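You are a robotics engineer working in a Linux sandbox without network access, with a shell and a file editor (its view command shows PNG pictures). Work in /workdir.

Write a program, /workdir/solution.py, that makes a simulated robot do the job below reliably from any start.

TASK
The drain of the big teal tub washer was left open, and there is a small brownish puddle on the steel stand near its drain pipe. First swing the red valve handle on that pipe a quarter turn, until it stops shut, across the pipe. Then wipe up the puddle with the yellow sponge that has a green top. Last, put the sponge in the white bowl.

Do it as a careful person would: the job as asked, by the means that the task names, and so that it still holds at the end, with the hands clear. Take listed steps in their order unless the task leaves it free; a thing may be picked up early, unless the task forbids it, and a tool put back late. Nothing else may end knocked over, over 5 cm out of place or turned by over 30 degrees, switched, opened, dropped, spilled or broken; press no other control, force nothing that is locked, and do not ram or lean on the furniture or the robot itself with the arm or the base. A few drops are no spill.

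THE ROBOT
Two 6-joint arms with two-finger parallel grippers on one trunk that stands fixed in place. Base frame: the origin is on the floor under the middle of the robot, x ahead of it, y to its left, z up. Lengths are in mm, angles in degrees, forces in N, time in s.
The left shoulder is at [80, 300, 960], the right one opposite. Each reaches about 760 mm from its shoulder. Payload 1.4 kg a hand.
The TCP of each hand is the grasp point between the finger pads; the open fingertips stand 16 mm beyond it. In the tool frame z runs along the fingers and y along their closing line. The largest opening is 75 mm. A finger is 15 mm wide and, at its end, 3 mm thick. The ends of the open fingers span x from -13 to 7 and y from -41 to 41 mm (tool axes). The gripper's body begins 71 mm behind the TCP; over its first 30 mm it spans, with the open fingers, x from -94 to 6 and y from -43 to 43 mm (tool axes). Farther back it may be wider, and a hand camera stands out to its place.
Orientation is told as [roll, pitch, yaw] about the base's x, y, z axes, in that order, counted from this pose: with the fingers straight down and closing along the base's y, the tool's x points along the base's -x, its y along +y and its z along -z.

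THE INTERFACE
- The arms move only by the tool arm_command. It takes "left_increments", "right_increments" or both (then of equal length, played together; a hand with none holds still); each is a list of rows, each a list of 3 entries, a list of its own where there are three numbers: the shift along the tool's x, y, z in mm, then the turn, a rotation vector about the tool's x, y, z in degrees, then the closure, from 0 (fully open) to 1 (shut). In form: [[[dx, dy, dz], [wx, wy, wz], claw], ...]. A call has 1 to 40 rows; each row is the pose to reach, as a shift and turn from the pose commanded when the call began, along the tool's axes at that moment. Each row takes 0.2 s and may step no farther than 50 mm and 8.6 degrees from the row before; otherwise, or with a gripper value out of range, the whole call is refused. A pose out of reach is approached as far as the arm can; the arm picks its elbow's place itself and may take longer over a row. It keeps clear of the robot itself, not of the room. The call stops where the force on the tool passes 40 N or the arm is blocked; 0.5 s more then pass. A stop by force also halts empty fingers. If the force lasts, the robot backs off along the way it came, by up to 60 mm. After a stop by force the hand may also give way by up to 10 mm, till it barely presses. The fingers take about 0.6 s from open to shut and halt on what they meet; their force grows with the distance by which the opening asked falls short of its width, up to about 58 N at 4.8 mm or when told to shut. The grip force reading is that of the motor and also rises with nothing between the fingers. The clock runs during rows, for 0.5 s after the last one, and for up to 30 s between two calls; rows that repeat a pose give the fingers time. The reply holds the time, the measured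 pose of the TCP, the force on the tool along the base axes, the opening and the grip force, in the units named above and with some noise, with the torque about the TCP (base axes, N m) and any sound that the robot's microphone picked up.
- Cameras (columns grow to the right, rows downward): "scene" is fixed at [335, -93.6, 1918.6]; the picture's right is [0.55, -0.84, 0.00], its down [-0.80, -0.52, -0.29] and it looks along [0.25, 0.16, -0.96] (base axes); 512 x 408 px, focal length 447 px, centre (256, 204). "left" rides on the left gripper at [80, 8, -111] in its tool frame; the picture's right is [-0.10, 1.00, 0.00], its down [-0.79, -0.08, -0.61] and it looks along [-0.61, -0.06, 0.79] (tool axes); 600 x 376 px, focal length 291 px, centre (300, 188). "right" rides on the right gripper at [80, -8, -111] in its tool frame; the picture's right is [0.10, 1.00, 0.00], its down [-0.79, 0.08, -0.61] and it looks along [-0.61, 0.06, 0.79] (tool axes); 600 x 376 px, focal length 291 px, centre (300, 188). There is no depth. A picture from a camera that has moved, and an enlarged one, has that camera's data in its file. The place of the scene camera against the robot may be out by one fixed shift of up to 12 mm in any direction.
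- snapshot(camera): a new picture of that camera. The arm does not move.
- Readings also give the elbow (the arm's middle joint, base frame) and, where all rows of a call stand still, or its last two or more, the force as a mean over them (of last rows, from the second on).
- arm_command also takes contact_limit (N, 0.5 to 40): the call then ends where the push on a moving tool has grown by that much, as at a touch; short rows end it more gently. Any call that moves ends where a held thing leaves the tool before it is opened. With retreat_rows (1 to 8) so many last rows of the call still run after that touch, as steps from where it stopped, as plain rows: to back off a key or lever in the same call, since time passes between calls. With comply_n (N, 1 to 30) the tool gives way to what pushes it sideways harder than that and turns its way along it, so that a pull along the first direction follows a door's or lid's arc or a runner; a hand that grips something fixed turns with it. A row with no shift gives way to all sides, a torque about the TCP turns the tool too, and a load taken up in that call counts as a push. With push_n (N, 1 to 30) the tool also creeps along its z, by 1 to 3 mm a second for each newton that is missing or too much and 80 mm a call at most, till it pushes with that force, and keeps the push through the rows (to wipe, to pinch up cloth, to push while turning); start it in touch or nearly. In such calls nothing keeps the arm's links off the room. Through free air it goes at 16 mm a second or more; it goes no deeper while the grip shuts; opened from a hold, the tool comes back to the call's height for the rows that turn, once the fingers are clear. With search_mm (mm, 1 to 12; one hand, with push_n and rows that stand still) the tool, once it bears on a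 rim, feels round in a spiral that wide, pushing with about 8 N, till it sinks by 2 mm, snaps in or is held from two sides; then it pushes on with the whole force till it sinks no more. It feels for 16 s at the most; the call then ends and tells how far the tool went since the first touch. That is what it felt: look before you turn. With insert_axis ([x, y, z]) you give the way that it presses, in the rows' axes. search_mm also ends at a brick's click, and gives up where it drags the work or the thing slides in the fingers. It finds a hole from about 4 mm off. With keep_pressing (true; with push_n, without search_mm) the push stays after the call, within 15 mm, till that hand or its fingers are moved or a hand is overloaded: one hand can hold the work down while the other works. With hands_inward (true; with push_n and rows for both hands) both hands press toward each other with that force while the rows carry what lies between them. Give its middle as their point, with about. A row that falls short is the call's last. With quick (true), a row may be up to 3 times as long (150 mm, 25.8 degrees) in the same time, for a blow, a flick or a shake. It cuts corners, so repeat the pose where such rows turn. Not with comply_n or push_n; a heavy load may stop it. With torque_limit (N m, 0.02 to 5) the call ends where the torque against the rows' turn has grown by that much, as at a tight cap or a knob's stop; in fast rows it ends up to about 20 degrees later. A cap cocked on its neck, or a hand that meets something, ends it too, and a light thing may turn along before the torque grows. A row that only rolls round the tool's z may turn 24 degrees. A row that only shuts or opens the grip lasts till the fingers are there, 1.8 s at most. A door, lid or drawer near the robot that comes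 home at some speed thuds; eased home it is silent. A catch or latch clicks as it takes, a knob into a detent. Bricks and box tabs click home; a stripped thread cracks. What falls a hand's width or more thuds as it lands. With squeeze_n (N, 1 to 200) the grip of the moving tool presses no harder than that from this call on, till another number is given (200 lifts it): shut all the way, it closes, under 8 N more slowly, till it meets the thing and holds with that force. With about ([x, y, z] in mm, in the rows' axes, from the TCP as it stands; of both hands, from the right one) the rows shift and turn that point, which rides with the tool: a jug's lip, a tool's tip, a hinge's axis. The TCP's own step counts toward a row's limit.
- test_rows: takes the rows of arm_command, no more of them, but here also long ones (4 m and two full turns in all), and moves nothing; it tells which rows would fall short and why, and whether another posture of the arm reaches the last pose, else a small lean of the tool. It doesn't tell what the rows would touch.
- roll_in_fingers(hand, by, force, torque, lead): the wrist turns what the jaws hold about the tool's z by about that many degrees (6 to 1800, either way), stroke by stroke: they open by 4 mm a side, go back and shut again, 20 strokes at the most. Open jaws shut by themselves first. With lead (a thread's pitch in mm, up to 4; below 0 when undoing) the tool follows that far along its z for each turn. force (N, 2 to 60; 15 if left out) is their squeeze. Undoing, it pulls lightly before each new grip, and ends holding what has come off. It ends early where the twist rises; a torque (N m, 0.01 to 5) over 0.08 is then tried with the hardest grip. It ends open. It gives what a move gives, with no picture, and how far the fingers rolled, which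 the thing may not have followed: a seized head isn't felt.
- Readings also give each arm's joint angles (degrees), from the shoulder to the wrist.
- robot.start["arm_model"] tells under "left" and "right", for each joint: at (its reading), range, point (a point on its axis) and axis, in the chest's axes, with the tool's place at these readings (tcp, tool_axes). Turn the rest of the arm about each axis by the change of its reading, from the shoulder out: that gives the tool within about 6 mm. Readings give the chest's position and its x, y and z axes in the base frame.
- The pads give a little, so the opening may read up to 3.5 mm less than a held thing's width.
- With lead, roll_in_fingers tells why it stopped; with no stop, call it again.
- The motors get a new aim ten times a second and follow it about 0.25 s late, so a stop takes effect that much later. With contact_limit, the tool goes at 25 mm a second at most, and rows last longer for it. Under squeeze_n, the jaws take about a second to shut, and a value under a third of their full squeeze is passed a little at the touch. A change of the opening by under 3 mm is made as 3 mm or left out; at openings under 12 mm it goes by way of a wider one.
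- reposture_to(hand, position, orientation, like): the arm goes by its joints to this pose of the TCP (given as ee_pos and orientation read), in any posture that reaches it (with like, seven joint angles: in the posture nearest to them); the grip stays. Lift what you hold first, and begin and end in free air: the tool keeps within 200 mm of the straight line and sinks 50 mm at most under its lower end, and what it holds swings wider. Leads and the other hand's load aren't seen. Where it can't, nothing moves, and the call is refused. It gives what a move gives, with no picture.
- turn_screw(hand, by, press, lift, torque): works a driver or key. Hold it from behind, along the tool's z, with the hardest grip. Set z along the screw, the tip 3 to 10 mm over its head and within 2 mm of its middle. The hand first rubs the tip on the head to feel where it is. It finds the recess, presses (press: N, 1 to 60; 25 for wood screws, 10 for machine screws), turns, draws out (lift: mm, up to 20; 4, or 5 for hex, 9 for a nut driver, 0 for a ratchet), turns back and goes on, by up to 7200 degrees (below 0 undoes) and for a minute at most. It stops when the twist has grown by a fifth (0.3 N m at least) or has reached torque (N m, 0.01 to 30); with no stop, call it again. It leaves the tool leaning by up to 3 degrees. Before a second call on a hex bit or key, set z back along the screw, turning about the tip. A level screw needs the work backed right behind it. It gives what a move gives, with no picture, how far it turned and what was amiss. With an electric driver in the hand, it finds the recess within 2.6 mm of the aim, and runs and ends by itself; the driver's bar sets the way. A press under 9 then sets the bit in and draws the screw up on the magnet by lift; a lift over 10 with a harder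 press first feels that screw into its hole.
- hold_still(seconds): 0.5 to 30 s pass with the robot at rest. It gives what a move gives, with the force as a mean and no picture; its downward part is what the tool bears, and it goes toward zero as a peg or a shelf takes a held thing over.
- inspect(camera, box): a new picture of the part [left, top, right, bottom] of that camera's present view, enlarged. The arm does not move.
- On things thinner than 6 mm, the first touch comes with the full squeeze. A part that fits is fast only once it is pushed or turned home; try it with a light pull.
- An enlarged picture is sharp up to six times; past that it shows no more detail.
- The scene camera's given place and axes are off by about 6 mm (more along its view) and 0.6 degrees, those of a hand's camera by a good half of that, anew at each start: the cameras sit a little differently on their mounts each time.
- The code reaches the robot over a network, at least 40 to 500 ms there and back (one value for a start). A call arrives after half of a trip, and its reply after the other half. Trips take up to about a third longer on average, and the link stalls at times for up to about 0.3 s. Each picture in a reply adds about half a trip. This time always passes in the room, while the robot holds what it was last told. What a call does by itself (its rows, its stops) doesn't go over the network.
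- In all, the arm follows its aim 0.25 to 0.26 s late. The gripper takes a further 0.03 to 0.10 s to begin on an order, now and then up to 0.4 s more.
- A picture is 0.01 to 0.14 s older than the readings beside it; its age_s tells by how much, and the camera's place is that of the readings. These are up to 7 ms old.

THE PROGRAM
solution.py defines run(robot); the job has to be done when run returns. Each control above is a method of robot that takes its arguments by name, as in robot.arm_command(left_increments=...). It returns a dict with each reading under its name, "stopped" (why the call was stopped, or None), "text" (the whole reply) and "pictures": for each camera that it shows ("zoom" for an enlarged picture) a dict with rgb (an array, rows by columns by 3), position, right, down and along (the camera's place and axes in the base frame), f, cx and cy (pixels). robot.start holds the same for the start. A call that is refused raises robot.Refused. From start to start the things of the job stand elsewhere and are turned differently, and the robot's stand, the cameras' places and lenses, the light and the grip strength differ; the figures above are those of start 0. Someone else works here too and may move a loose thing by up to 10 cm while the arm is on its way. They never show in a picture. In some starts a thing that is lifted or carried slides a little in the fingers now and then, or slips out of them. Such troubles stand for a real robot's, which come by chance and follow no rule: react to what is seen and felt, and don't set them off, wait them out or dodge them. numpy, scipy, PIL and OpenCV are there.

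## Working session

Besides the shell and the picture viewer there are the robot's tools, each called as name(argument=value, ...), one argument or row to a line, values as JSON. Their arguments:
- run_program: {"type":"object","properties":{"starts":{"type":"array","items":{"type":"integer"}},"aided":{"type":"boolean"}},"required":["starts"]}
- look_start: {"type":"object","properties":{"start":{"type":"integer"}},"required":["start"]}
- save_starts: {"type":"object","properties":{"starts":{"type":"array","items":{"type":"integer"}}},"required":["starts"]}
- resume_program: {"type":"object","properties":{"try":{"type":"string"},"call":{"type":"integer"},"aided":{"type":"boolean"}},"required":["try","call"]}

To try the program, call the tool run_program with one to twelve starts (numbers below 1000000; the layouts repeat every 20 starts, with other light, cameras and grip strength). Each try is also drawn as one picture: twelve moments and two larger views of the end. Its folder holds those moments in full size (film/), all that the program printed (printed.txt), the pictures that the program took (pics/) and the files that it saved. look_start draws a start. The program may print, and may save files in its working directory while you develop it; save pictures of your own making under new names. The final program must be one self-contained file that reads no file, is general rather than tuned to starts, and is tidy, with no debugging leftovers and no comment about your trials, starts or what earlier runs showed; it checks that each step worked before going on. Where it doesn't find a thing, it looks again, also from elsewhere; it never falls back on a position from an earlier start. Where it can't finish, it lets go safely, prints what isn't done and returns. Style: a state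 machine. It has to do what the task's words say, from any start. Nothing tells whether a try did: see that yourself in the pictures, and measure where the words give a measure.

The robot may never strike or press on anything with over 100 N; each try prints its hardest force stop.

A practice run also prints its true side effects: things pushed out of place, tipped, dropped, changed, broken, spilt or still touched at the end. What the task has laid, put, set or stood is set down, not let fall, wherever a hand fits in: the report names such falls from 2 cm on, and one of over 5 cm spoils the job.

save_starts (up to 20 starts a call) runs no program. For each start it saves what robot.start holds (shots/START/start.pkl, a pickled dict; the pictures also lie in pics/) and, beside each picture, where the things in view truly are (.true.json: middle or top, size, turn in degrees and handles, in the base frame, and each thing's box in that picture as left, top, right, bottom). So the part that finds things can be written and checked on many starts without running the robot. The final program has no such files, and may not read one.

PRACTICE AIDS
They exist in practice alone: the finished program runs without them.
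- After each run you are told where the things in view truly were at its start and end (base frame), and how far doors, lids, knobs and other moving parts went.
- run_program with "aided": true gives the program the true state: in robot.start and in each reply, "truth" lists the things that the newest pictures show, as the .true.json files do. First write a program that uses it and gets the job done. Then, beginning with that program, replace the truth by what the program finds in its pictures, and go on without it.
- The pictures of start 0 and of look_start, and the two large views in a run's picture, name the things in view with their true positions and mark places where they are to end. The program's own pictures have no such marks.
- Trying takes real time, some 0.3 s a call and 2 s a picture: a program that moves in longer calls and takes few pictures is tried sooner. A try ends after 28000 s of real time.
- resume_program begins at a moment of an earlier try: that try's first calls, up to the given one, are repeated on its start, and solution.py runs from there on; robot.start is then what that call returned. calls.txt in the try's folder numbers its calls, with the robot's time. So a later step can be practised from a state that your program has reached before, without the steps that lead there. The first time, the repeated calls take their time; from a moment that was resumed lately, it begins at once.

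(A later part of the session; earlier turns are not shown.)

```bash
cd /workdir; cat src/3_find.py src/4_arm.py
```

```text
# ---------------------------------------------------------------- finding the things

def within_reach(points):
    return np.min([radius_of(points, side) for side in SIDES], 0) < 860


def footprint(outline):
    """Middle, length, width and heading of the smallest rectangle round points on a level plane."""
    middle, (a, b), angle = cv2.minAreaRect(np.float32(outline[:, :2]))
    return np.array(middle), max(a, b), min(a, b), angle if a >= b else angle + 90


def spot_valve(belief, view):
    """Pivot, handle heading and pipe heading of a red bar that sits on a pipe, or None."""
    camera, best, best_score = belief.camera(view), None, 0.2
    swings = np.arange(0, 360, 1.0)
    run = np.linspace(-150, -25, 40)
    for outline in view.patches("red", 20):
        flat = camera.at_height(outline, belief.top + HANDLE_HEIGHT)
        middle, long, wide, heading = footprint(flat)
        if not (40 < long < 80 and wide < 30 and within_reach(flat.mean(0))):
            continue
        for handle in (heading, heading + 180):
            pivot = middle - way(handle)[:2] * (HANDLE_REACH - HANDLE_TAIL) / 2
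            pipes = swings[abs(wrap(swings - handle - 45)) < 65]
            score = np.zeros(len(pipes))
            for sign in (1, -1):
                flank = np.c_[run, 0 * run + sign * PIPE_RADIUS, 0 * run]
                lines = flank @ np.swapaxes(turn(2, pipes), 1, 2) + np.r_[pivot, belief.top + PIPE_HEIGHT]
                evidence, shown = view.edge_evidence(camera.project(lines))
                score += (evidence * shown).mean(1) / 2
            # Beyond the valve the pipe ends in the washer's dark plinth.
            pipe = pipes[score.argmax()]
            probes = np.array([[[x, y, z] for y in range(-90, 31, 10)] for x, z in ((75, 60), (-60, 0))], float)
            pixels = camera.project(probes @ turn(2, pipe).T + np.r_[pivot, belief.top])
            plinth, steel = np.median(view.sample(view.rgb.mean(2), pixels), 1)
            if score.max() > best_score and plinth < 0.85 * steel:
                best, best_score = (pivot, handle, pipe), score.max()
    return best


def spot_sponge(belief, room, view, face, height=SPONGE[2] - 2):
    """Middle and heading of the sponge's upper face, which has this colour, or None."""
    camera, found = belief.camera(view), []
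    for outline in view.patches(face, 60):
        flat = camera.at_height(outline, belief.top + height)
        middle, long, wide, heading = footprint(flat)
        off = abs(long - SPONGE[0]) + abs(wide - SPONGE[1])
        if off < 45 and room.on_stand(flat.mean(0)) and area_of(flat) > 0.6 * long * wide:
            found.append((off, *middle, heading))
    return np.array(min(found)[1:]) if found else None


def spot_spills(belief, room, view, smallest):
    """Outlines (base frame) of the brownish patches on the stand near the pipe, the largest first."""
    camera, found = belief.camera(view), []
    for outline in view.patches("brown", 6):
        flat = camera.at_height(outline, belief.top)
        x, y, _ = room.local(flat.mean(0))
        if room.on_stand(flat.mean(0)) and 25 < abs(y) and np.hypot(x, y) < 330 and smallest < area_of(flat) < 15000:
            found.append(flat)
    return sorted(found, key=area_of, reverse=True)


def rim_scores(belief, view, middle, half, step):
    """Places on a square grid, and how well a circle like the bowl's rim shows round each."""
    camera = belief.camera(view)
    x, y = grid(*[np.arange(-half, half + 0.1, step)] * 2)
    centres = np.c_[middle[0] + x, middle[1] + y, 0 * x + belief.top + BOWL_HEIGHT]
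    blur = max(0.8, 0.45 * max(step, 3) * camera.focal / length(centres.mean(0) - camera.position))
    scores = []
    for part in np.array_split(centres, 1 + len(centres) // 8000):
        evidence, shown = view.edge_evidence(camera.project(part[:, None] + RIM), blur)
        scores.append((evidence * shown).sum(1) / np.maximum(shown.sum(1), 0.5 * len(RIM)))
    return centres, np.concatenate(scores)


def bowl_candidates(belief, room, view, count=3):
    """The places on the stand that look most like the bowl."""
    centres, scores = rim_scores(belief, view, room.world([100, 250, 0]), 520, 4.0)
    scores *= room.on_stand(centres, 25) & within_reach(centres)
    for _ in range(count):
        best = centres[scores.argmax()]
        yield best
        scores *= length(centres - best) > 60


def spot_bowl(belief, view, around):
    """Middle of the rim of a white bowl close to a place, or None."""
    for half, step in ((30, 3.0), (4, 0.5)):
        centres, scores = rim_scores(belief, view, around, half, step)
        around = centres[scores.argmax()]
    pixels = belief.camera(view).project(around + 0.85 * RIM - 8 * UP)
    shown = view.sees(pixels)
    if shown.mean() < 0.3:
        return None
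    wall = np.percentile(view.sample(view.rgb, pixels)[shown], 75, axis=0)
    is_white = np.ptp(wall) < 0.25 * wall.max() and wall.mean() > 0.6 * np.median(view.rgb[view.hidden == 0])
    spot_bowl.last = (round(float(scores.max()), 2), wall, np.median(view.rgb[view.hidden == 0]), round(shown.mean(), 2))  # DEV
    return around if scores.max() > 0.36 and is_white else None


# ---------------------------------------------------------------- what the arms must keep clear of

def box_distance(points, low, high):
    off = np.abs(points - (np.add(low, high) / 2)) - np.subtract(high, low) / 2
    return length(np.maximum(off, 0)) + np.minimum(off.max(-1), 0)


def drum_distance(points, centre, radius, height):
    side, above = length(points[..., :2] - centre[:2]) - radius, points[..., 2] - height
    return np.hypot(np.maximum(side, 0), np.maximum(above, 0)) + np.minimum(np.maximum(side, above), 0)


def rod_distance(points, start, end, radius):
    line = np.subtract(end, start, dtype=float)
    share = np.clip((points - start) @ line / (line @ line), 0, 1)
    return length(points - start - share[..., None] * line) - radius


class Room:
    """The work place in its own frame: origin on the stand under the valve, x along the pipe to the tub."""

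    FRONT, BACK = -160.0, 410.0
    STAND = ([FRONT, -700, -40], [BACK, 1300, 0])
    PLINTH = ([52, -292, 0], [BACK, 50, 62])
    # Keep-out zones: the washer's plinth, the cabinet and its handle, the tablets, the pump, the beakers.
    ZONES = [PLINTH, ([168, 322, 0], [BACK, 528, 290]), ([128, 345, 90], [170, 378, 225]),
             ([150, 213, 0], [BACK, 247, 15]), ([150, 590, 0], [BACK, 1000, 340]), ([-106, 644, 0], [-34, 846, 100])]
    TUB = (np.array([217.0, -120.0]), 155.0, 320.0)

    def __init__(self, belief, heading):
        self.belief, self.heading = belief, heading
        self.bowl_stands = self.sponge_lies = False

    @property
    def handle_angle(self):
        """0 with the valve handle along the pipe, SHUT with it across."""
        return wrap(self.belief["valve"][2] - self.heading)

    def local(self, points):
        return (points - self.belief.place("valve")) @ turn(2, self.heading)

    def world(self, points):
        return np.asarray(points, float) @ turn(2, self.heading).T + self.belief.place("valve")

    def on_stand(self, points, margin=0.0):
        """Whether these places lie over the free part of the stand's top."""
        flat = self.local(points) * [1, 1, 0]
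        free = (flat[..., 0] > self.FRONT + margin) & (flat[..., 0] < self.BACK - margin)
        for low, high in self.ZONES[:2]:
            free &= box_distance(flat + UP, low, high) > margin
        return free

    def distances(self, points, skip=()):
        """Distance from each point to the nearest obstacle; skip may name stand, handle, sponge and the bowl's inside."""
        local = self.local(points)
        found = [box_distance(local, *zone) for zone in self.ZONES] + [drum_distance(local, *self.TUB)]
        bend = [-PIPE_LENGTH, 0, PIPE_HEIGHT]
        found += [rod_distance(local, bend, end, PIPE_RADIUS) for end in ([50, 0, PIPE_HEIGHT], [-PIPE_LENGTH, 0, -200])]
        found.append(rod_distance(local, [0, 0, PIPE_HEIGHT], [0, 0, HANDLE_HEIGHT - 12], 10))
        if "stand" not in skip:
            found.append(box_distance(local, *self.STAND))
        if "handle" not in skip:
            tip = HANDLE_REACH * way(self.handle_angle)
            found.append(rod_distance(local, HANDLE_HEIGHT * UP, tip + HANDLE_HEIGHT * UP, 7))
        if self.bowl_stands:
            found.append(bowl_distance(points - self.belief.place("bowl"), hollow="inside" in skip))
        if self.sponge_lies and "sponge" not in skip:
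            found.append(sponge_distance(points, self.belief.place("sponge"), self.belief["sponge"][2]))
        return np.min(found, 0)

    def gaps(self, side, q, opening, load=None, skip=()):
        """Clearance of each sphere of the arm."""
        centres, radii = arm_spheres(side, q, opening, load)
        return self.distances(centres, skip) - radii


def sponge_distance(points, foot, heading):
    half = SPONGE / 2
    return box_distance((points - foot) @ turn(2, heading), [-half[0], -half[1], 0], [half[0], half[1], SPONGE[2]])


def bowl_distance(points, hollow):
    """Distance to a bowl that stands at the origin."""
    if not hollow:
        return drum_distance(points, np.zeros(2), np.interp(points[..., 2], [0, BOWL_HEIGHT], [50, BOWL_RIM + 1]), BOWL_HEIGHT)
    section = np.stack([length(points[..., :2]), 0 * points[..., 0], points[..., 2]], -1)
    wall = [[0, 0, 3], [BOWL_FLOOR, 0, 4], [56, 0, 24], [BOWL_RIM - 1, 0, BOWL_HEIGHT - 2]]
    return np.min([rod_distance(section, a, b, 2.5) for a, b in zip(wall, wall[1:])], 0)


# ---------------------------------------------------------------- moving an arm

def travel(side, path):
    """The tool's shifts and turns from each set of joint angles to the next."""
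    tcp, axes = forward(side, path)
    return length(np.diff(tcp, axis=0)), length(to_rotvec(axes[1:] @ np.swapaxes(axes[:-1], 1, 2)))


def between(start, end, count):
    """So many evenly spaced steps that lead from start to end."""
    return np.linspace(start, end, int(max(1, np.ceil(count))) + 1)[1:]


class Arm:
    """One arm. Its methods take and give true joint angles: the readings plus their estimated errors.

    The joints are springs with friction. So the aim that is sent leads the target by the friction,
    by the sag, and by the give under the force that the tool is to exert.
    """

    FRICTION = np.array([0.2, 0.88, 0.48, 0.38, 0.33, 0.32])
    SAG = np.array([0, 0, 0.38, -0.19, 0, 0])
    STIFFNESS = np.radians([80e3, 80e3, 80e3, 10e3, 10e3, 10e3])

    def __init__(self, robot, side, belief):
        self.robot, self.side, self.belief = robot, side, belief
        self.claw = 0.0
        self.grasp = None
        self.read(robot.start)
        self.start_afresh(aim_known=False)

    def start_afresh(self, aim_known):
        self.aim, self.target, self.aim_known = self.read_q.copy(), self.read_q.copy(), aim_known
        self.lead, self.trim, self.push = np.zeros(6), np.zeros(6), np.zeros(3)

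    def read(self, reply):
        sign, raw = SIDES[self.side], reply[self.side + "_joint angles"]
        self.read_q = np.array([-sign * raw[0], raw[1], raw[3], raw[4], -sign * (raw[5] - 90), -sign * raw[6]])
        self.opening = reply[self.side + "_grip_width"]
        self.reply = reply

    @property
    def q(self):
        return self.read_q + self.belief[self.side]

    @property
    def pose(self):
        return forward(self.side, self.q)

    @property
    def goal(self):
        """Where the arm was last told to be."""
        return self.target + self.belief[self.side]

    @property
    def load(self):
        return None if self.grasp is None else self.grasp.spheres

    def give(self, q, push):
        """By how much the joints yield when the tool exerts this force."""
        nudged = forward(self.side, q + 0.01 * np.eye(6))[0] - forward(self.side, q)[0]
        return np.degrees(nudged / 0.01) @ push / self.STIFFNESS

    def send(self, aims, **options):
        """Play joint-angle aims as rows; tells whether all of them ran."""
        aims = np.vstack([self.aim, aims])
        shifts, swings = travel(self.side, aims)
        aims = np.vstack([between(a, b, max(shift / 44, swing / 7.5))
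                          for a, b, shift, swing in zip(aims, aims[1:], shifts, swings)])
        for first in range(0, len(aims), 40):
            tcp, axes = forward(self.side, self.aim)
            part = aims[first:first + 40]
            rows = [[((p - tcp) @ axes).tolist(), to_rotvec(axes.T @ r).tolist(), self.claw]
                    for p, r in zip(*forward(self.side, part))]
            self.read(self.robot.arm_command(**{self.side + "_increments": rows}, **options))
            self.aim = part[-1]
            if "left the tool" in (self.reply["stopped"] or ""):
                self.grasp = None
            if self.reply["stopped"] or "out of reach" in self.reply["text"]:
                self.start_afresh(aim_known=False)
                return False
        return True

    def follow(self, path, speed=120.0, push=(0, 0, 0), **options):
        """Go through joint angles at this speed (mm/s) while the tool's force changes evenly to push."""
        self.renew_aim()
        targets = [self.target]
        for goal in np.atleast_2d(path) - self.belief[self.side]:
            shifts, swings = travel(self.side, np.linspace(targets[-1], goal, 21))
            targets += list(between(targets[-1], goal, max(100 * shifts.max() / speed, 240 * swings.max() / speed)))
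        targets += [targets[-1]] * int(length(push - self.push) / 2.5 + 2 - len(targets))
        aims = []
        for target, force in zip(targets[1:], between(self.push, push, len(targets) - 1)):
            self.lead = np.clip(self.lead + 8 * (target - self.target), -self.FRICTION, self.FRICTION)
            self.target, self.push = target, force
            aims.append(target + self.lead + self.trim - self.SAG + self.give(target, force))
        return self.send(np.clip(aims, JOINT_RANGE[:, 0] + 1, JOINT_RANGE[:, 1] - 1), **options)

    def settle(self, tolerance=2.0):
        """In free air, trim the aim until the readings put the tool where it should be."""
        for _ in range(3):
            tcp, axes = forward(self.side, self.target)
            miss = tcp - forward(self.side, self.read_q)[0]
            trimmed, spare = inverse(self.side, tcp + miss * min(0.8, 6 / max(length(miss), 1)), axes)
            if length(miss) < tolerance or spare < 0.5:
                return
            change = trimmed - self.target
            self.trim = self.trim + change
            self.lead = np.clip(self.lead + 8 * change, -self.FRICTION, self.FRICTION)
            self.follow(self.goal)

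    def renew_aim(self):
        """After a stop the robot's own aim is not known: give it a new one where the arm is."""
        if not self.aim_known:
            self.start_afresh(aim_known=True)
            tcp, axes = forward(self.side, self.read_q)
            angles = Rotation.from_matrix(axes @ attitude(0, 0).T).as_euler("xyz", degrees=True)
            try:
                self.read(self.robot.reposture_to(hand=self.side, position=tcp.tolist(), orientation=angles.tolist(),
                                                  like=self.reply[self.side + "_joint angles"]))
            except self.robot.Refused:
                self.aim_known = False

    def grip(self, opening, **options):
        self.renew_aim()
        self.claw = float(np.clip(1 - opening / WIDEST, 0, 1))
        self.send([self.aim] * 3, **options)

    def slide(self, shift, speed=50.0):
        self.renew_aim()
        return self.follow(shifted(self.side, self.goal, shift), speed)

    def picture(self):
        view = View(self.robot.snapshot(camera=self.side)["pictures"][self.side], self.side)
        view.q, view.opening = self.read_q.copy(), self.opening
        camera = self.belief.camera(view, in_tool_frame=True)
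        for sign in (1, -1):
            outer, inner, slanted = finger_edges(self.opening, sign)
            view.hide(camera.project(np.vstack([outer[:2], slanted[:2]])), 5)
            view.hide(camera.project(np.vstack([outer[1:], inner[1:], slanted[1:]])), 6)
        view.hide(camera.project(np.array([[7, y, z] for y in (-66, 66) for z in (-56, -90)])), 6)
        if self.grasp is not None:
            view.hide(camera.project(self.load[:, :3]), 14)
        self.belief.loosen(self.side, Belief.JOINT_PLAY)
        return view
```

```bash
cd /workdir; cat src/5_plan.py
```

```text
# ---------------------------------------------------------------- planning

FORK, FORK_RADIUS, FORK_OPENING = np.array([-1.0, 0.0, 1.0]), 29.0, 36.0
SPONGE_EDGE = polyline(SHAPES["yellow"][np.r_[:16, 0]] * [1, 1, 0], 14)


class Grasp:
    """How the sponge sits in a hand that took it by its long sides, so far behind its middle."""

    def __init__(self, tilt, behind, height):
        self.lying = attitude(0, tilt).T
        self.foot = self.lying @ [behind, 0, -height]
        points = np.vstack([SPONGE_EDGE, SPONGE_EDGE + SPONGE[2] * UP]) @ self.lying.T + self.foot
        self.spheres = np.c_[points, np.zeros(len(points))]
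        self.width = None

    def carry(self, side, places, heading, pitch=0.0):
        """Joint angles, and reach to spare, that bring the middle of the sponge's foot to these places."""
        axes = turn(2, heading) @ turn(1, pitch) @ self.lying.T
        return inverse(side, places - axes @ self.foot, axes)


def cheapest(costs, extra_cost, count=150):
    """Index of the best candidate, once a costly extra term is added for the cheapest few; or None."""
    best, lowest = None, np.inf
    for i in np.argsort(costs)[:count]:
        if costs[i] >= lowest:
            break
        total = costs[i] + extra_cost(i)
        if total < lowest:
            best, lowest = i, total
    return best


def shortfall(value, wanted, least):
    """A cost that grows as a value falls below what is wanted, and is infinite below the least."""
    return np.where(value < least, np.inf, np.maximum(wanted - value, 0))


def plan_route(room, arm, goal):
    """Waypoints from the arm's present goal to a new one, lifted as far as is needed to keep clear."""
    start = arm.goal
    lifts = [(start - first * SHOULDER, goal - second * SHOULDER)
             for first, second in sorted(zip(*grid(*[[0, 2, 4, 8, 14, 22, 32]] * 2)), key=sum)]
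    routes = [[up, down, goal] for up, down in lifts]
    routes += [[up, np.r_[start[0], TUCKED], np.r_[goal[0], TUCKED], down, goal] for up, down in lifts]
    for route in routes:
        path = np.vstack([start] + [between(a, b, abs(b - a).max()) for a, b in zip([start] + route, route)])
        gaps = room.gaps(arm.side, path, arm.opening, arm.load).min(1)
        run = np.r_[0, np.cumsum(travel(arm.side, path)[0])]
        needed = np.minimum(gaps[0] + 0.1 * run, gaps[-1] + 0.1 * (run[-1] - run)).clip(None, 22) - 2
        if (gaps >= needed).all() and (path[:, 1] > JOINT_RANGE[1, 0]).all():
            return route
    raise Trouble("there is no clear way for the arm")


def plan_look(room, arm, point, distance, swing, roll):
    """Joint angles that point the fingers at a place from this far, as steeply as they can; or None."""
    off, tilt, back = grid(np.arange(-40, 41, 10), np.arange(15, 66, 5), distance * np.array([1, 1.3, 1.7]))
    axes = attitude(bearing(point - arm_root(arm.side)) + swing + off, tilt, roll)
    q, spare = inverse(arm.side, point - back[:, None] * axes[..., 2], axes)
    costs = tilt + 0.5 * abs(off) + 30 * back / distance + shortfall(spare, 20, 8)
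    best = cheapest(costs, lambda i: shortfall(room.gaps(arm.side, q[i], WIDEST).min(), 35, 18), 250)
    return None if best is None else q[best]


def plan_aside(room, arm, poses, camera, spots):
    """Of these joint angles, the earlier ones preferred, those that hide the fewest spots from a camera."""
    centres, radii = arm_spheres(arm.side, poses, arm.opening, arm.load)
    hidden = sum((rod_distance(centres, spot, camera.position, 25) < radii).any(-1) for spot in spots)
    costs = 30 * hidden + abs(poses - poses[0]).sum(1)
    best = cheapest(costs, lambda i: 2 * shortfall(room.gaps(arm.side, poses[i], arm.opening, arm.load).min(), 22, 10))
    if best is None:
        raise Trouble("the arm has no room to step aside")
    return poses[best]


def plan_swing(room, arm):
    """Joint angles that fork the valve handle and carry it round, and the handle's angle at each.

    The fingers cannot stand upright this far out, so the hand both turns and rolls to keep the
    pads along the handle.
    """
    first, share = room.handle_angle, np.linspace(0, 1, 19)
    angles = first + share * (SHUT - 10 - first)
    start, end, tilt, rise, ahead = [values[:, None] for values in grid(
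        np.arange(-40, 31, 10), np.arange(-70, 11, 10), np.arange(32, 77, 4), [-12, -6, 0], [0, 12, 22])]
    headings, tilts = start + share * (end - start), tilt + share * rise
    across = np.radians(headings - (first - ahead + share * (SHUT - 8 - first + ahead)))
    rolls = np.degrees(np.arctan2(np.sin(across), np.cos(across) * np.cos(np.radians(tilts))))
    axes = attitude(room.heading + headings, tilts, rolls)
    q, spare = inverse(arm.side, room.world(FORK_RADIUS * way(angles) + HANDLE_HEIGHT * UP) - axes @ FORK, axes)
    costs = tilts.mean(1) + 0.2 * abs(rolls).mean(1) + 0.3 * ahead[:, 0] + 0.1 * abs(rolls[:, 0])

    def crowding(i):
        entering = room.gaps(arm.side, q[i, 0], FORK_OPENING, skip=["handle"]).min()
        return 3 * shortfall(min(entering, room.gaps(arm.side, q[i], 18, skip=["handle"]).min()), 7, 0)
    best = cheapest(costs + shortfall(spare.min(1), 14, 6), crowding, 300)
    if best is None:
        raise Trouble("the valve handle cannot be reached")
    return q[best], angles


def grasp_options(room, side, reach):
    """Tilt, distance behind the middle, height and cost of the ways to hold the sponge.

    The cheap ones can bring the sponge's middle as far from the arm's root as reach.
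    """
    tilt, behind, height = grid(np.arange(24, 55, 2), np.arange(0, 29, 4), [21, 24])
    tilt += (height - 21) / 2
    farthest = arm_root(side) * [1, 1, 0] + np.c_[reach - behind, 0 * tilt, room.belief.top + height]
    spare = inverse(side, farthest, attitude(0, tilt))[1]
    return tilt, behind, height, 0.5 * abs(tilt - 42) + 0.5 * behind + (height - 21) + 1.5 * np.maximum(12 - spare, 0)


def plan_grasp(room, arm, reach, lenient):
    """Joint angles for taking the sponge where it lies, and the grasp; None if there is no good one."""
    options = grasp_options(room, arm.side, reach)
    flip, skew, index = grid([0, 180], [-5, 0, 5], range(len(options[0])))
    tilt, behind, height, costs = [values[index.astype(int)] for values in options]
    headings = room.belief["sponge"][2] + flip
    q, spare = inverse(arm.side, room.belief.place("sponge") + height[:, None] * UP - behind[:, None] * way(headings),
                       attitude(headings + skew, tilt))
    costs = np.where(lenient or costs < costs.min() + 20, costs + abs(skew) + shortfall(spare, 14, 5), np.inf)

    def crowding(i):
        beside = room.gaps(arm.side, q[i], WIDEST, skip=["sponge", "stand"]).min()
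        above = room.gaps(arm.side, q[i], WIDEST, skip=["sponge"]).min()
        return shortfall(beside, 12, 3 if lenient else 6) + shortfall(above, 5, 2.5)
    best = cheapest(costs, crowding, 600)
    return None if best is None else (q[best], Grasp(tilt[best], behind[best], height[best]))


def shift_goals(room, arm, reach):
    """Shifts and twists that would leave the sponge well placed for a grasp, and their costs."""
    middle, heading = room.belief.place("sponge"), room.belief["sponge"][2]
    x, y, twist = grid(np.arange(-140, 141, 20), np.arange(-140, 141, 20), np.arange(-60, 61, 15))
    shift = np.c_[x, y, 0 * x]
    headings = bearing(middle + shift - arm_root(arm.side))
    headings += wrap(heading + twist - headings, 180)
    tilt, behind, height, costs = grasp_options(room, arm.side, reach)
    usual = np.where(tilt <= 52, costs, np.inf).argmin()
    q, spare = inverse(arm.side, middle + shift + height[usual] * UP - behind[usual] * way(headings),
                       attitude(headings, tilt[usual]))
    costs = 0.3 * length(shift) + 0.25 * abs(twist) + 1.5 * np.maximum(22 - spare, 0)
    costs += 0.15 * np.maximum(100 - length(middle + shift - room.belief.place("puddle")), 0)
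    for i in np.flatnonzero(costs < costs.min() + 70):
        share = np.linspace(0, 1, 5)
        edges = (middle + share[:, None] * shift[i])[:, None] + SPONGE_EDGE @ turn(2, -heading - share * twist[i])
        passing = room.distances(edges + SPONGE[2] * UP, ["stand", "sponge"]).min(1)
        beside = room.gaps(arm.side, q[i], WIDEST, skip=["sponge", "stand"]).min()
        if passing.min() > min(10, passing[0] - 1) and room.on_stand(middle + shift[i], 45):
            yield costs[i] + 1.5 * max(22 - beside, 0), shift[i], twist[i]


def plan_shift(room, arm, reach):
    """Joint angles, and the opening, for pressing on the sponge's top and dragging it to a better place.

    Two fingertips side by side can also twist it. Far out the hand has to lie so flat that it must
    roll its camera clear of the stand, and then only the lower finger presses.
    """
    middle, heading = room.belief.place("sponge", SPONGE[2]), room.belief["sponge"][2]
    out, share = bearing(middle - arm_root(arm.side)), np.linspace(0, 1, 6)
    swing, tilt, roll, back = [values[:, None] for values in grid(
        np.arange(-50, 51, 10), np.arange(36, 77, 4), [-45, 0, 45], [0, 14])]
    opening = np.where(roll == 0, 48.0, WIDEST)
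    tip = [7, 0, 16] - np.sign(roll)[..., None] * [0, WIDEST / 2 + 2, 0]
    offset = -back * way(out + wrap(heading - out, 180))
    goals, best, lowest = sorted(shift_goals(room, arm, reach), key=lambda goal: goal[0]), None, np.inf
    for goal_cost, shift, twist in goals[:120]:
        if goal_cost >= lowest:
            break
        axes = attitude(out + swing + share * twist, tilt, roll)
        spots = middle + share[:, None] * shift + np.einsum("sij,nj->nsi", turn(2, share * twist), offset)
        q, spare = inverse(arm.side, spots - (axes @ tip[..., None])[..., 0], axes)
        costs = (0.3 * abs(tilt - 48) + 0.4 * back + np.where(roll == 0, 0, np.inf if twist else 15))[:, 0]
        costs += shortfall(spare.min(1), 12, 6)

        def crowding(i):
            return 1.5 * shortfall(room.gaps(arm.side, q[i], opening[i, 0], skip=["sponge"]).min(), 16, 7)
        i = cheapest(costs, crowding, 40)
        if i is not None and goal_cost + costs[i] + crowding(i) < lowest:
            best, lowest = (q[i], opening[i, 0]), goal_cost + costs[i] + crowding(i)
    return best


def plan_wipe(room, arm, spill):
    """Joint angles for rubbing the sponge to and fro, lane by lane, over the points of a spill."""
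    out = bearing(spill.mean(0) - arm_root(arm.side))
    flat = spill @ turn(2, out)
    middle, (long, wide, _) = (flat.min(0) + flat.max(0)) / 2, np.ptp(flat, axis=0)
    half, side = max(25, long / 2 - 8), max(6, wide / 2 - 8)
    lanes = np.linspace(-side, side, int(np.ceil(2 * side / 26)) + 1)
    along, across = np.array([(x, y) for y in lanes for x in (-half, half)] + [(-half, side)]).T
    swing, short = [values[:, None] for values in grid(np.arange(-40, 41, 10), np.arange(0, half + 50, 4))]
    along = along - short * np.where(along > 0, 1, 0.5)
    corners = middle + np.stack([along, across + 0 * along, 0 * along], -1)
    corners = np.concatenate([np.linspace(corners[:, :-1], corners[:, 1:], 4, False, axis=2).reshape(len(swing), -1, 3),
                              corners[:, -1:]], 1)
    q, spare = arm.grasp.carry(arm.side, corners @ turn(2, -out), out + swing)
    costs = (0.3 * abs(swing) + short)[:, 0] + shortfall(spare.min(1), 10, 5)

    def crowding(i):
        return 3 * shortfall(room.gaps(arm.side, q[i, ::2], arm.opening, arm.load, ["stand"]).min(), 15, 3)
    best = cheapest(costs, crowding)
    if best is None:
        raise Trouble("the puddle cannot be reached")
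    return q[best]


def plan_rest(room, arm):
    """Joint angles that stand the sponge on a free place close by."""
    tcp, axes = forward(arm.side, arm.goal)
    x, y, swing = grid(np.arange(-200, 201, 20), np.arange(-200, 201, 20), [-20, 0, 20])
    below = tcp + axes @ arm.grasp.foot
    places = np.c_[below[0] + x, below[1] + y, 0 * x + room.belief.top]
    q, spare = arm.grasp.carry(arm.side, places, bearing(places - arm_root(arm.side)) + swing)
    costs = np.where(room.on_stand(places, 60), 0.2 * np.hypot(x, y) + 0.2 * abs(swing) + shortfall(spare, 30, 8), np.inf)
    best = cheapest(costs, lambda i: 2 * shortfall(room.gaps(arm.side, q[i], WIDEST, arm.load, ["stand"]).min(), 25, 8), 600)
    if best is None:
        raise Trouble("there is no free place for the sponge")
    return q[best]


def plan_release(room, arm):
    """Joint angles that hold the sponge as low as it can be over the middle of the bowl."""
    floor = room.belief.place("bowl")
    out = bearing(floor - arm_root(arm.side))
    swing, pitch, short, height = grid(np.arange(-45, 46, 15), np.arange(-18, 25, 3), [0, 5, 10, 15], np.arange(14, 50, 3))
    places = floor - short[:, None] * way(out) + height[:, None] * UP
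    places -= (turn(2, out + swing) @ turn(1, pitch) @ UP - UP) * SPONGE[2] / 2
    q, spare = arm.grasp.carry(arm.side, places, out + swing, pitch)
    costs = height + 0.7 * short + 0.2 * abs(pitch) + 0.05 * abs(swing) + shortfall(spare, 10, 5)

    def crowding(i):
        hand = min(room.gaps(arm.side, q[i], opening, skip=["inside"]).min() for opening in (arm.opening, WIDEST))
        load = room.gaps(arm.side, q[i], arm.opening, arm.load, ["inside"]).min()
        return 2 * shortfall(hand, 6, 1) + 0.8 * shortfall(load, 0, -8)
    best = cheapest(costs, crowding, 1500)
    if best is None:
        raise Trouble("the bowl cannot be reached")
    return q[best]
```

```bash
cd /workdir; cat src/6_job.py; cat dev/hook.py; ls runs dev
```

```text
# ---------------------------------------------------------------- the job

State = enum.Enum("State", "CLEAR_VIEW FIND_VALVE SHUT_VALVE CHECK_VALVE FIND_PUDDLE FIND_SPONGE SHIFT_SPONGE "
                           "GRASP_SPONGE WIPE CHECK_STAND FIND_BOWL PUT_IN_BOWL CHECK_BOWL RECOVER DONE")


class Job:
    """The state machine. Each state is a method that returns the next state."""

    MOST_VISITS = 10
    SQUEEZE, WIPING_PUSH, DRAGGING_PUSH = 15, 4, 3

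    def __init__(self, robot):
        self.robot, self.belief = robot, Belief()
        self.arms = {side: Arm(robot, side, self.belief) for side in SIDES}
        self.room = self.arm = self.overview = self.spill = None
        self.visits = collections.Counter()
        self.fitted = set()
        self.valve_shut = self.wiped = self.in_bowl = False

    def run(self):
        state = State.CLEAR_VIEW
        while state is not State.DONE and self.visits[state] < self.MOST_VISITS:
            self.visits[state] += 1
            try:
                state = getattr(self, state.name.lower())()
            except (Trouble, self.robot.Refused) as trouble:
                print(f"{state.name}: {trouble}")
                state = State.RECOVER
        if state is not State.DONE:
            try:
                self.recover()
            except (Trouble, self.robot.Refused) as trouble:
                print(f"The arms stay where they are: {trouble}")
        steps = {"shutting the valve": self.valve_shut, "wiping up the puddle": self.wiped,
                 "putting the sponge in the bowl": self.in_bowl}
        left = [step for step, done in steps.items() if not done]
        print("Not done: " + ", ".join(left) if left else "All done.")

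    # -------- looking

    def scene(self, around=None, span=200.0):
        """A picture of the scene camera, or of so many mm round a place, with the arms masked out."""
        if around is None:
            view = self.overview = View(self.robot.snapshot(camera="scene")["pictures"]["scene"], "scene")
        else:
            camera, size = self.belief.camera(self.overview), np.array(self.overview.hidden.shape[::-1])
            half = min(0.5, span / 2 * camera.focal / camera.depth(around) / size[1]) * size
            middle = np.clip(camera.project(around), half, size - half)
            box = [int(value) for value in np.r_[middle - half, middle + half]]
            view = View(self.robot.inspect(camera="scene", box=box)["pictures"]["zoom"], "scene", self.overview.gain)
        camera = self.belief.camera(view)
        for arm in self.arms.values():
            centres, radii = arm_spheres(arm.side, arm.q, arm.opening, arm.load)
            for pixel, radius in zip(camera.project(centres), (radii + 10) * camera.focal / camera.depth(centres)):
                cv2.circle(view.hidden, (int(pixel[0]), int(pixel[1])), int(radius), 1, -1)
        return view

    def closer(self, view, point, span):
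        """An enlarged picture of a place that the scene camera shows; a hand's picture serves as it is."""
        return self.scene(point, span) if view.source == "scene" else view

    def picture(self, arm):
        """A picture of a hand's camera, with the bowl masked out where it stands before the sponge."""
        view, belief = arm.picture(), self.belief
        if self.room is not None and self.room.bowl_stands:
            camera, foot = belief.camera(view), belief.place("bowl")
            bowl = foot + np.vstack([RIM + BOWL_HEIGHT * UP, 0.7 * RIM])
            bowl = bowl[camera.depth(bowl) > 10]
            if len(bowl) > 2 and length(foot - camera.position) < length(belief.place("sponge") - camera.position):
                view.hide(camera.project(bowl), 8)
        return view

    def views(self):
        """Pictures to search in: the scene, the scene with the arms elsewhere, then the hands' cameras."""
        yield self.scene()
        free = [arm for arm in self.arms.values() if arm.grasp is None]
        for swivel in (-30, 70):
            for arm in free:
                self.move(arm, np.r_[swivel * SIDES[arm.side], TUCKED], 220)
            yield self.scene()
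        for arm in free:
            for swivel in (45, 10, -25):
                self.move(arm, np.r_[swivel * SIDES[arm.side], LOOKOUT], 220)
                yield arm.picture()
            self.park(arm)

    def search(self, locate, name):
        if not any(locate(view) for view in self.views()):
            raise Trouble(f"the {name} is nowhere to be seen")

    def locate_valve(self, view):
        belief, found = self.belief, spot_valve(self.belief, view)
        if found is None:
            return False
        pivot, handle, pipe = found
        belief.restart("valve", [*pivot, handle])
        if not belief.observe(self.closer(view, belief.place("valve", HANDLE_HEIGHT), 180), "red"):
            return False
        self.room = Room(belief, pipe)
        return True

    def locate_puddle(self, view):
        belief, room = self.belief, self.room
        spills = spot_spills(belief, room, view, 200)
        if spills:
            view = self.closer(view, spills[0].mean(0), 300)
            spills = spot_spills(belief, room, view, 200)
        if not spills:
            return False
        middle = spills[0].mean(0)
        belief.restart("puddle", middle[:2])
        belief.shapes["brown"], self.spill = (spills[0] - middle)[::8], np.vstack(spills) - middle
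        return belief.observe(view, "brown")

    def locate_sponge(self, view):
        belief, room = self.belief, self.room
        for face in ("green", "yellow"):
            found = spot_sponge(belief, room, view, face)
            if found is not None:
                belief.restart_sponge(found, face)
                close = self.closer(view, belief.place("sponge", SPONGE[2]), 180)
                room.sponge_lies = True
                return any(belief.observe(each, *belief.sponge_colours) for each in (close, view))
        return False

    def locate_bowl(self, view):
        for candidate in bowl_candidates(self.belief, self.room, view):
            close = self.closer(view, candidate, 240)
            centre = spot_bowl(self.belief, close, candidate)
            if centre is not None and self.belief.observe_bowl(close, centre):
                self.room.bowl_stands = True
                return True
        return False

    def study(self, arm, name, height, colours, viewpoints):
        """Look at a thing with a hand's camera from some distances, swings and rolls; tells whether it is there."""
        belief, views = self.belief, []
        for viewpoint in viewpoints:
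            goal = plan_look(self.room, arm, belief.place(name, height), *viewpoint)
            if goal is not None:
                self.move(arm, goal)
                views.append(self.picture(arm))
        if views and arm.side not in self.fitted and belief.fit_fingers(views):
            self.fitted.add(arm.side)
        puddle_intact = ("brown" in belief.shapes and not self.visits[State.WIPE]
                         and length(belief.place("sponge") - belief.place("puddle")) > 110)
        seen = False
        for view in views:
            if puddle_intact:
                belief.observe(view, "brown")
            if name != "valve":
                belief.observe(view, "red")
            seen |= belief.observe(view, *colours)
        return seen

    def sponge_in_place(self, arm):
        """A last look at the sponge from just above it."""
        self.belief.loosen("sponge", [3, 3, 2])
        return self.belief.observe(self.picture(arm), *self.belief.sponge_colours)

    def bowl_in_place(self, arm):
        """A last look at the bowl from just above it."""
        rim = self.belief.place("bowl", BOWL_HEIGHT)
        found = [spot_bowl(self.belief, view, rim) for view in (arm.picture(), self.scene(rim, 240))]
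        return any(centre is not None and length(centre - rim) < 10 for centre in found)

    # -------- moving

    def nearest_arm(self, *names):
        places = np.array([self.belief.place(name) for name in names])
        return self.arms[min(SIDES, key=lambda side: radius_of(places, side).max())]

    @property
    def reach(self):
        """How far out the sponge still has to be carried."""
        bowl, puddle = [radius_of(self.belief.place(name), self.arm.side) for name in ("bowl", "puddle")]
        return max(bowl - 30, 0 if self.wiped else puddle + 8)

    def go(self, arm, path, speed, push=(0, 0, 0)):
        if not arm.follow(path, speed, push):
            raise Trouble(arm.reply["stopped"] or "the arm fell short of its goal")

    def move(self, arm, goal, speed=170.0):
        arm.renew_aim()
        self.go(arm, goal if self.room is None else plan_route(self.room, arm, goal), speed)

    def park(self, arm):
        """Fold an arm up where it hides nothing of the work place."""
        poses = np.array([np.r_[swivel * SIDES[arm.side], TUCKED] for swivel in (25, *range(-35, 100, 10))])
        goal = poses[0]
        if self.room is not None:
            spots = self.room.world(np.c_[tuple(grid([-120, -20, 80], np.arange(0, 561, 80), [0]))])
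            goal = plan_aside(self.room, arm, poses, self.belief.camera(self.overview), spots)
        if abs(arm.goal - goal).max() > 5:
            self.move(arm, goal, 220)

    def step_aside(self, arm, place, radius):
        """Swing an arm out of the scene camera's line of sight to a place."""
        arm.renew_aim()
        swivel, lift = grid([0, *range(-48, 49, 4)], [0, 2, 5, 9])
        poses = arm.goal + swivel[:, None] * SWIVEL - lift[:, None] * SHOULDER
        spots = np.vstack([place, place + radius * way(np.arange(0, 360, 45))])
        self.move(arm, plan_aside(self.room, arm, poses, self.belief.camera(self.overview), spots), 120)

    def check_hold(self):
        """Make sure that the sponge is still in the fingers, and well so."""
        arm = self.arm
        if arm.grasp is None or arm.opening < 2:
            arm.grasp = None
            raise Trouble("the sponge has slipped out")
        if arm.opening < 0.5 * arm.grasp.width and self.visits[State.GRASP_SPONGE] < 4:
            raise Trouble("the sponge has slid in the fingers")

    def release(self, arm, q):
        """Lower the sponge to these joint angles, let go of it and draw the hand back."""
        arm.settle()
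        self.go(arm, q, 35)
        arm.grip(WIDEST)
        arm.grasp, arm.aim_known = None, False
        arm.slide(55 * UP - 12 * arm.pose[1][:, 2])

    # -------- the states

    def clear_view(self):
        for arm in self.arms.values():
            tcp, axes = arm.pose
            self.go(arm, inverse(arm.side, np.r_[tcp[:2], max(tcp[2], 975)], axes @ turn(1, -10))[0], 120)
            self.park(arm)
        return State.FIND_VALVE

    def find_valve(self):
        """Find the valve, and the other things so as to keep clear of them."""
        self.search(self.locate_valve, "valve")
        for arm in self.arms.values():
            self.park(arm)
        view = self.scene()
        for locate in (self.locate_sponge, self.locate_bowl, self.locate_puddle):
            locate(view)
        self.arm = self.nearest_arm("valve")
        if not self.study(self.arm, "valve", HANDLE_HEIGHT, ["red"], [(210, 20, -20), (150, -20, 20), (90, 0, 0)]):
            raise Trouble("the hand's camera does not show the valve handle")
        if abs(self.room.handle_angle) < 5:
            # A handle that stands fully open shows the pipe's heading better than the pipe does.
            self.room.heading += self.room.handle_angle
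        return State.SHUT_VALVE

    def shut_valve(self):
        """Fork the handle, swing it round, and pull ever harder until it goes no farther."""
        arm, room, belief = self.arm, self.room, self.belief
        start = plan_swing(room, arm)[0][0]
        arm.grip(FORK_OPENING)
        self.move(arm, shifted(arm.side, start, 10 * UP - 24 * forward(arm.side, start)[1][:, 2]), 100)
        belief.observe(self.picture(arm), "red")
        path, angles = plan_swing(room, arm)
        start = path[0]
        self.move(arm, shifted(arm.side, start, 8 * UP - 20 * forward(arm.side, start)[1][:, 2]), 60)
        self.go(arm, start, 40)
        arm.settle()
        arm.grip(13)
        pulls = way(room.heading + np.maximum(angles, SHUT) - 90)
        for part in np.array_split(np.arange(len(path)), 4):
            self.go(arm, path[part], 45, 6 * pulls[part[-1]])
        reached = np.inf
        for force in range(9, 28, 3):
            tcp, axes = arm.pose
            before, reached = reached, bearing(room.local(tcp + axes @ FORK))
            if (before - reached < 1.2 and reached < SHUT + 7) or not arm.follow(path[-1], push=force * pulls[-1]):
                break
        arm.follow(arm.q)
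        arm.grip(FORK_OPENING)
        arm.aim_known = False
        arm.slide(6 * UP - 30 * arm.pose[1][:, 2])
        arm.slide(25 * UP - 15 * arm.pose[1][:, 2], 80)
        arm.grip(WIDEST)
        belief["valve"][2] = room.heading + np.clip(reached, SHUT, 0)
        belief.loosen("valve", [0, 0, 25])
        return State.CHECK_VALVE

    def check_valve(self):
        if not self.study(self.arm, "valve", HANDLE_HEIGHT, ["red"], [(110, 0, 0)]):
            raise Trouble("the valve handle is not where it should be")
        self.valve_shut = self.room.handle_angle < SHUT + (2.5 if self.visits[State.SHUT_VALVE] < 2 else 4.5)
        return State.FIND_PUDDLE if self.valve_shut else State.SHUT_VALVE

    def find_puddle(self):
        self.park(self.arm)
        self.search(self.locate_puddle, "puddle")
        return State.FIND_SPONGE

    def find_sponge(self):
        belief = self.belief
        self.park(self.arm)
        self.search(self.locate_bowl, "bowl")
        self.search(self.locate_sponge, "sponge")
        arm = self.arm = self.nearest_arm("sponge", "puddle", "bowl")
        if not self.study(arm, "sponge", 15, belief.sponge_colours, [(210, -20, -20), (130, 15, 15)]):
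            return State.FIND_SPONGE
        lenient = self.visits[State.SHIFT_SPONGE] >= 3
        return State.GRASP_SPONGE if plan_grasp(self.room, arm, self.reach, lenient) else State.SHIFT_SPONGE

    def shift_sponge(self):
        """Turn and drag a sponge that cannot be taken as it lies."""
        arm, plan = self.arm, plan_shift(self.room, self.arm, self.reach)
        if plan is None:
            return State.GRASP_SPONGE
        path, opening = plan
        planned = self.belief.place("sponge")
        arm.grip(opening)
        self.move(arm, shifted(arm.side, path[0], 25 * UP), 120)
        if self.sponge_in_place(arm) and length(self.belief.place("sponge") - planned) < 8:
            self.go(arm, path[0], 40)
            self.go(arm, path[0], 40, -self.DRAGGING_PUSH * UP)
            self.go(arm, path, 45, -self.DRAGGING_PUSH * UP)
            self.go(arm, arm.goal, 40)
            arm.slide(40 * UP)
        arm.grip(WIDEST)
        return State.FIND_SPONGE

    def grasp_sponge(self):
        arm, room, belief = self.arm, self.room, self.belief
        planned = np.full(3, np.inf)
        for _ in range(4):
            plan = plan_grasp(room, arm, self.reach, lenient=True)
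            if plan is None:
                raise Trouble("the sponge cannot be taken where it lies")
            q, grasp = plan
            if length(belief.place("sponge") - planned) < 6:
                break
            planned = belief.place("sponge")
            self.move(arm, shifted(arm.side, q, 45 * UP), 120)
            if not self.sponge_in_place(arm):
                return State.FIND_SPONGE
        self.move(arm, shifted(arm.side, q, 32 * UP), 60)
        arm.settle()
        self.go(arm, q, 40)
        if arm.pose[0][2] > forward(arm.side, q)[0][2] + 7:
            raise Trouble("a finger has landed on something")
        arm.settle()
        arm.grip(0, squeeze_n=self.SQUEEZE)
        if arm.opening < 8:
            raise Trouble("the fingers have missed the sponge")
        arm.grasp, grasp.width, room.sponge_lies = grasp, arm.opening, False
        arm.slide(22 * UP)
        self.check_hold()
        if self.wiped:
            return State.FIND_BOWL
        return State.CHECK_STAND if self.visits[State.WIPE] else State.WIPE

    def wipe(self):
        arm, push = self.arm, -self.WIPING_PUSH * UP
        path = plan_wipe(self.room, arm, self.belief.place("puddle") + self.spill)
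        self.move(arm, shifted(arm.side, path[0], 18 * UP), 100)
        self.check_hold()
        self.go(arm, path[0], 40)
        self.go(arm, path[0], 40, push)
        self.go(arm, path, 55, push)
        self.go(arm, arm.goal, 40)
        arm.slide(22 * UP)
        self.check_hold()
        return State.CHECK_STAND

    def check_stand(self):
        place = self.belief.place("puddle")
        self.step_aside(self.arm, place, 50)
        self.check_hold()
        spills = spot_spills(self.belief, self.room, self.scene(place, 260), 10)
        self.wiped = not spills
        if self.wiped or self.visits[State.WIPE] >= 6:
            return State.FIND_BOWL
        self.spill = np.vstack(spills) - place
        return State.WIPE

    def find_bowl(self):
        self.step_aside(self.arm, self.belief.place("bowl", BOWL_HEIGHT), BOWL_RIM)
        self.search(self.locate_bowl, "bowl")
        return State.PUT_IN_BOWL

    def put_in_bowl(self):
        arm, belief = self.arm, self.belief
        self.check_hold()
        q, rim = plan_release(self.room, arm), belief.place("bowl", BOWL_HEIGHT)
        lowest = arm_spheres(arm.side, q, arm.opening, arm.load)[0][:, 2].min()
        self.move(arm, shifted(arm.side, q, (rim[2] + 10 - lowest) * UP), 110)
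        self.check_hold()
        if not self.bowl_in_place(arm) and self.visits[State.PUT_IN_BOWL] < 3:
            return State.FIND_BOWL
        self.release(arm, q)
        return State.CHECK_BOWL

    def check_bowl(self):
        belief = self.belief
        self.park(self.arm)
        self.search(self.locate_bowl, "bowl")
        rim = belief.place("bowl", BOWL_HEIGHT)
        view = self.scene(rim, 240)
        outlines = view.patches("green", 60) + view.patches("yellow", 60)
        flats = [belief.camera(view).at_height(outline, rim[2]) for outline in outlines]
        inside = [flat for flat in flats if length(flat - rim).max() < BOWL_RIM + 6]
        self.in_bowl = sum(map(area_of, inside)) > 0.4 * SPONGE[0] * SPONGE[1]
        return State.DONE if self.in_bowl else State.FIND_SPONGE

    def recover(self):
        """Set the sponge down if it is held, draw the hand clear, and go on with the first step still open."""
        arm = self.arm
        if arm is not None and arm.grasp is not None:
            q = plan_rest(self.room, arm)
            self.move(arm, shifted(arm.side, q, 30 * UP), 100)
            self.release(arm, q)
        elif arm is not None:
            arm.grip(min(WIDEST, arm.opening + 20))
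            arm.slide(40 * UP - 20 * arm.pose[1][:, 2])
            arm.grip(WIDEST)
        for arm in self.arms.values():
            self.park(arm)
        if not self.valve_shut:
            return State.FIND_VALVE
        return State.FIND_SPONGE if self.visits[State.FIND_SPONGE] else State.FIND_PUDDLE


def run(robot):
    Job(robot).run()

# ================================================================ development hook
import builtins,pickle,json,time,re,traceback
np.set_printoptions(suppress=True,linewidth=220,precision=1)
_f=open('log.txt','w');_J=[None];_n=[0]
def log(*a): builtins.print(*a,file=_f,flush=True)
def thing(r,n):
    t=[x for x in r.get('truth',[]) if x['name']==n];return t[0] if t else None
def dump(B,view,tag,room=None,extra=()):
    o=cv2.resize(np.uint8(np.clip(view.rgb[:,:,::-1],0,255)),None,fx=2,fy=2,interpolation=cv2.INTER_CUBIC);cam=B.camera(view)
    def poly(P,c,closed=True): cv2.polylines(o,[np.int32((cam.project(np.array(P,float))+.5)*2*8)],closed,c,1,cv2.LINE_AA,3)
    for col in B.shapes:
        P=B.corners(col)
        if cam.depth(P).min()>20:
            if col=='brown':poly(P,(255,255,0))
            else:
                for h in np.split(P,2):poly(h,(255,255,0))
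    if room is not None and room.bowl_stands and cam.depth(B.place('bowl',56))>90: poly(B.place('bowl',56)+RIM,(255,0,255))
    for P in extra: poly(P,(0,0,255))
    cs,_=cv2.findContours(cv2.resize(view.hidden,None,fx=2,fy=2),cv2.RETR_LIST,cv2.CHAIN_APPROX_SIMPLE);cv2.drawContours(o,cs,-1,(0,160,255),1)
    cv2.imwrite('d%02d_%s.jpg'%(view.n,tag),o)
_pending=[]
def flush():
    while _pending:
        v=_pending.pop(0);J=_J[0];dump(J.belief,v,v.tag,J.room)
        w=View.__new__(View);d=dict(v.__dict__);d['rgb']=np.uint8(np.clip(v.rgb*v.gain,0,255));d['camera']=dict(v.camera.__dict__)
        pickle.dump((d,J.belief.x.copy(),J.room and J.room.heading),open('v%02d.pkl'%v.n,'wb'))
def _wrap(owner,name,after=None,before=None):
    f=owner[name] if isinstance(owner,dict) else getattr(owner,name)
    def g(*a,**k):
        if before:before(*a,**k)
        t=time.process_time();r=f(*a,**k);g.dt=time.process_time()-t
        if after:after(r,*a,**k)
        return r
    if isinstance(owner,dict):owner[name]=g
    else:setattr(owner,name,g)
    return g
_state=['']
def _view(v,*a,**k):
    _n[0]+=1;v.n=_n[0];v.tag=_state[0]+'_'+v.source;_pending.append(v);log('   pic',v.n,v.tag)
_wrap(Arm,'picture',_view);_wrap(Job,'scene',_view)
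_wrap(Job,'__init__',lambda r,self,robot:_J.__setitem__(0,self))
for _s in State:
    if hasattr(Job,_s.name.lower()):
        _wrap(Job,_s.name.lower(),lambda r,self:flush(),lambda self,_s=_s:(_state.__setitem__(0,_s.name.lower()),log('==',_s.name,'t',max(a.reply['t'] for a in self.arms.values()))))
def _obs(r,B,view,*c,**k):
    log('   obs',view.n,c[0],r,getattr(B,'last',None) and np.array(B.last),B[{'red':'valve','brown':'puddle'}.get(c[0],'sponge')],'top %.1f'%B.top);B.last=None
_wrap(Belief,'observe',_obs)
_data=[]
def _sent(r,a,aims,**k):
    _data.append((a.side,_state[0],r,a.aim.copy(),a.read_q.copy(),a.target.copy(),a.lead.copy(),a.trim.copy(),np.array(a.push),a.opening,a.grasp is not None))
    if a.reply['stopped'] or not r or re.search('sound|hear|thud|click',a.reply['text']):log('   !!',a.side,a.reply['stopped'],[l for l in a.reply['text'].split('\n') if re.search('reach|sound|hear|thud|click',l)])
    p,R=a.pose;J=_J[0];sp=thing(a.reply,'sponge');v=thing(a.reply,'washer drain valve');s=''
    if sp and 'valve' not in _state[0] and 'corners' in sp:
        c=np.array(sp['corners']);e=[c[1]-c[0],c[2]-c[1]];s='sp %s %.0f top %s'%(np.array(sp['centre']),wrap(bearing(max(e,key=length)),180),sp['top_z'])
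    if v and 'valve' in _state[0]:s='v %.1f'%v['now']+(' pos %.0f'%bearing(J.room.local(p+R@FORK)) if J.room else '')
    log('  ',a.side[0],'t%.0f'%a.reply['t'],p,'h%.0f t%.0f'%(bearing(R[:,2]),np.degrees(np.arccos(-R[2,2]))),'miss',p-forward(a.side,a.goal)[0],'F',np.round(a.reply[a.side+'_wrist_force']),'w%.1f/%.0f'%(a.opening,a.reply[a.side+'_finger_force']),s)
_wrap(Arm,'send',_sent,lambda *a,**k:flush() if _state[0] not in('find_valve','find_sponge','check_valve') else None)
for _p in [k for k in list(globals()) if k.startswith('plan_') and k not in('plan_route','plan_look','plan_aside')]:
    _wrap(globals(),_p,lambda r,*a,_p=_p,**k:log('  ',_p,'%.1fs'%globals()[_p].dt,None if r is None else (r[1].lying.T@r[1].foot,r[0]) if _p=='plan_grasp' else ''))
_sb=spot_bowl
def spot_bowl(B,v,a):
    spot_bowl.last=None;r=_sb(B,v,a);log('   bowl',v.n,r,'asked',a,spot_bowl.last);return r
_wrap(globals(),'spot_spills',lambda r,B,room,v,n:log('   spills',v.n,[(room.local(p.mean(0))[:2],round(area_of(p))) for p in r]))
_wrap(Job,'check_hold',None,lambda self:self.arm.picture() if _state[0] in('grasp_sponge',) else None)
_wrap(Job,'check_valve',lambda r,self:log('   handle %.1f'%self.room.handle_angle))
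def print(*a): builtins.print(*a);log('PRINT',*a)
_run=run
def run(robot):
    try:_run(robot)
    finally:flush();pickle.dump(_data,open('moves.pkl','wb'))
dev:
b.sh
base.py
common.py
e1.py
e2.py
e3.py
e4.py
e5.py
e6.py
e7.py
e8.py
e9.py
fit.pkl
fit1.py
fit_shape.py
hook.py
k2.py
kin.py
lay.py
mont.py
quiet.py
replay.py
sum.py
t_b2.py
t_b3.py
t_batch.py
t_col.py
t_find.py
t_fing.py
t_fing2.py
t_fric.py
t_hover.py
t_plan.py
t_plinth.py
t_size.py
t_swing.py
t_tint.py
t_track.py
t_track2.py
wire.py

runs:
002_start0
003_start0
003_start7
003_start9
004_start5
005_start0
005_start7
006_start0
006_start7
007_start0
007_start7
007_start9
008_start0
008_start4
009_start0
009_start4
010_start10
011_start5
011_start7
011_start9
012_start0
012_start3
012_start6
012_start7
013_start0
013_start1
013_start12
013_start17
013_start3
013_start4
013_start5
013_start9
```

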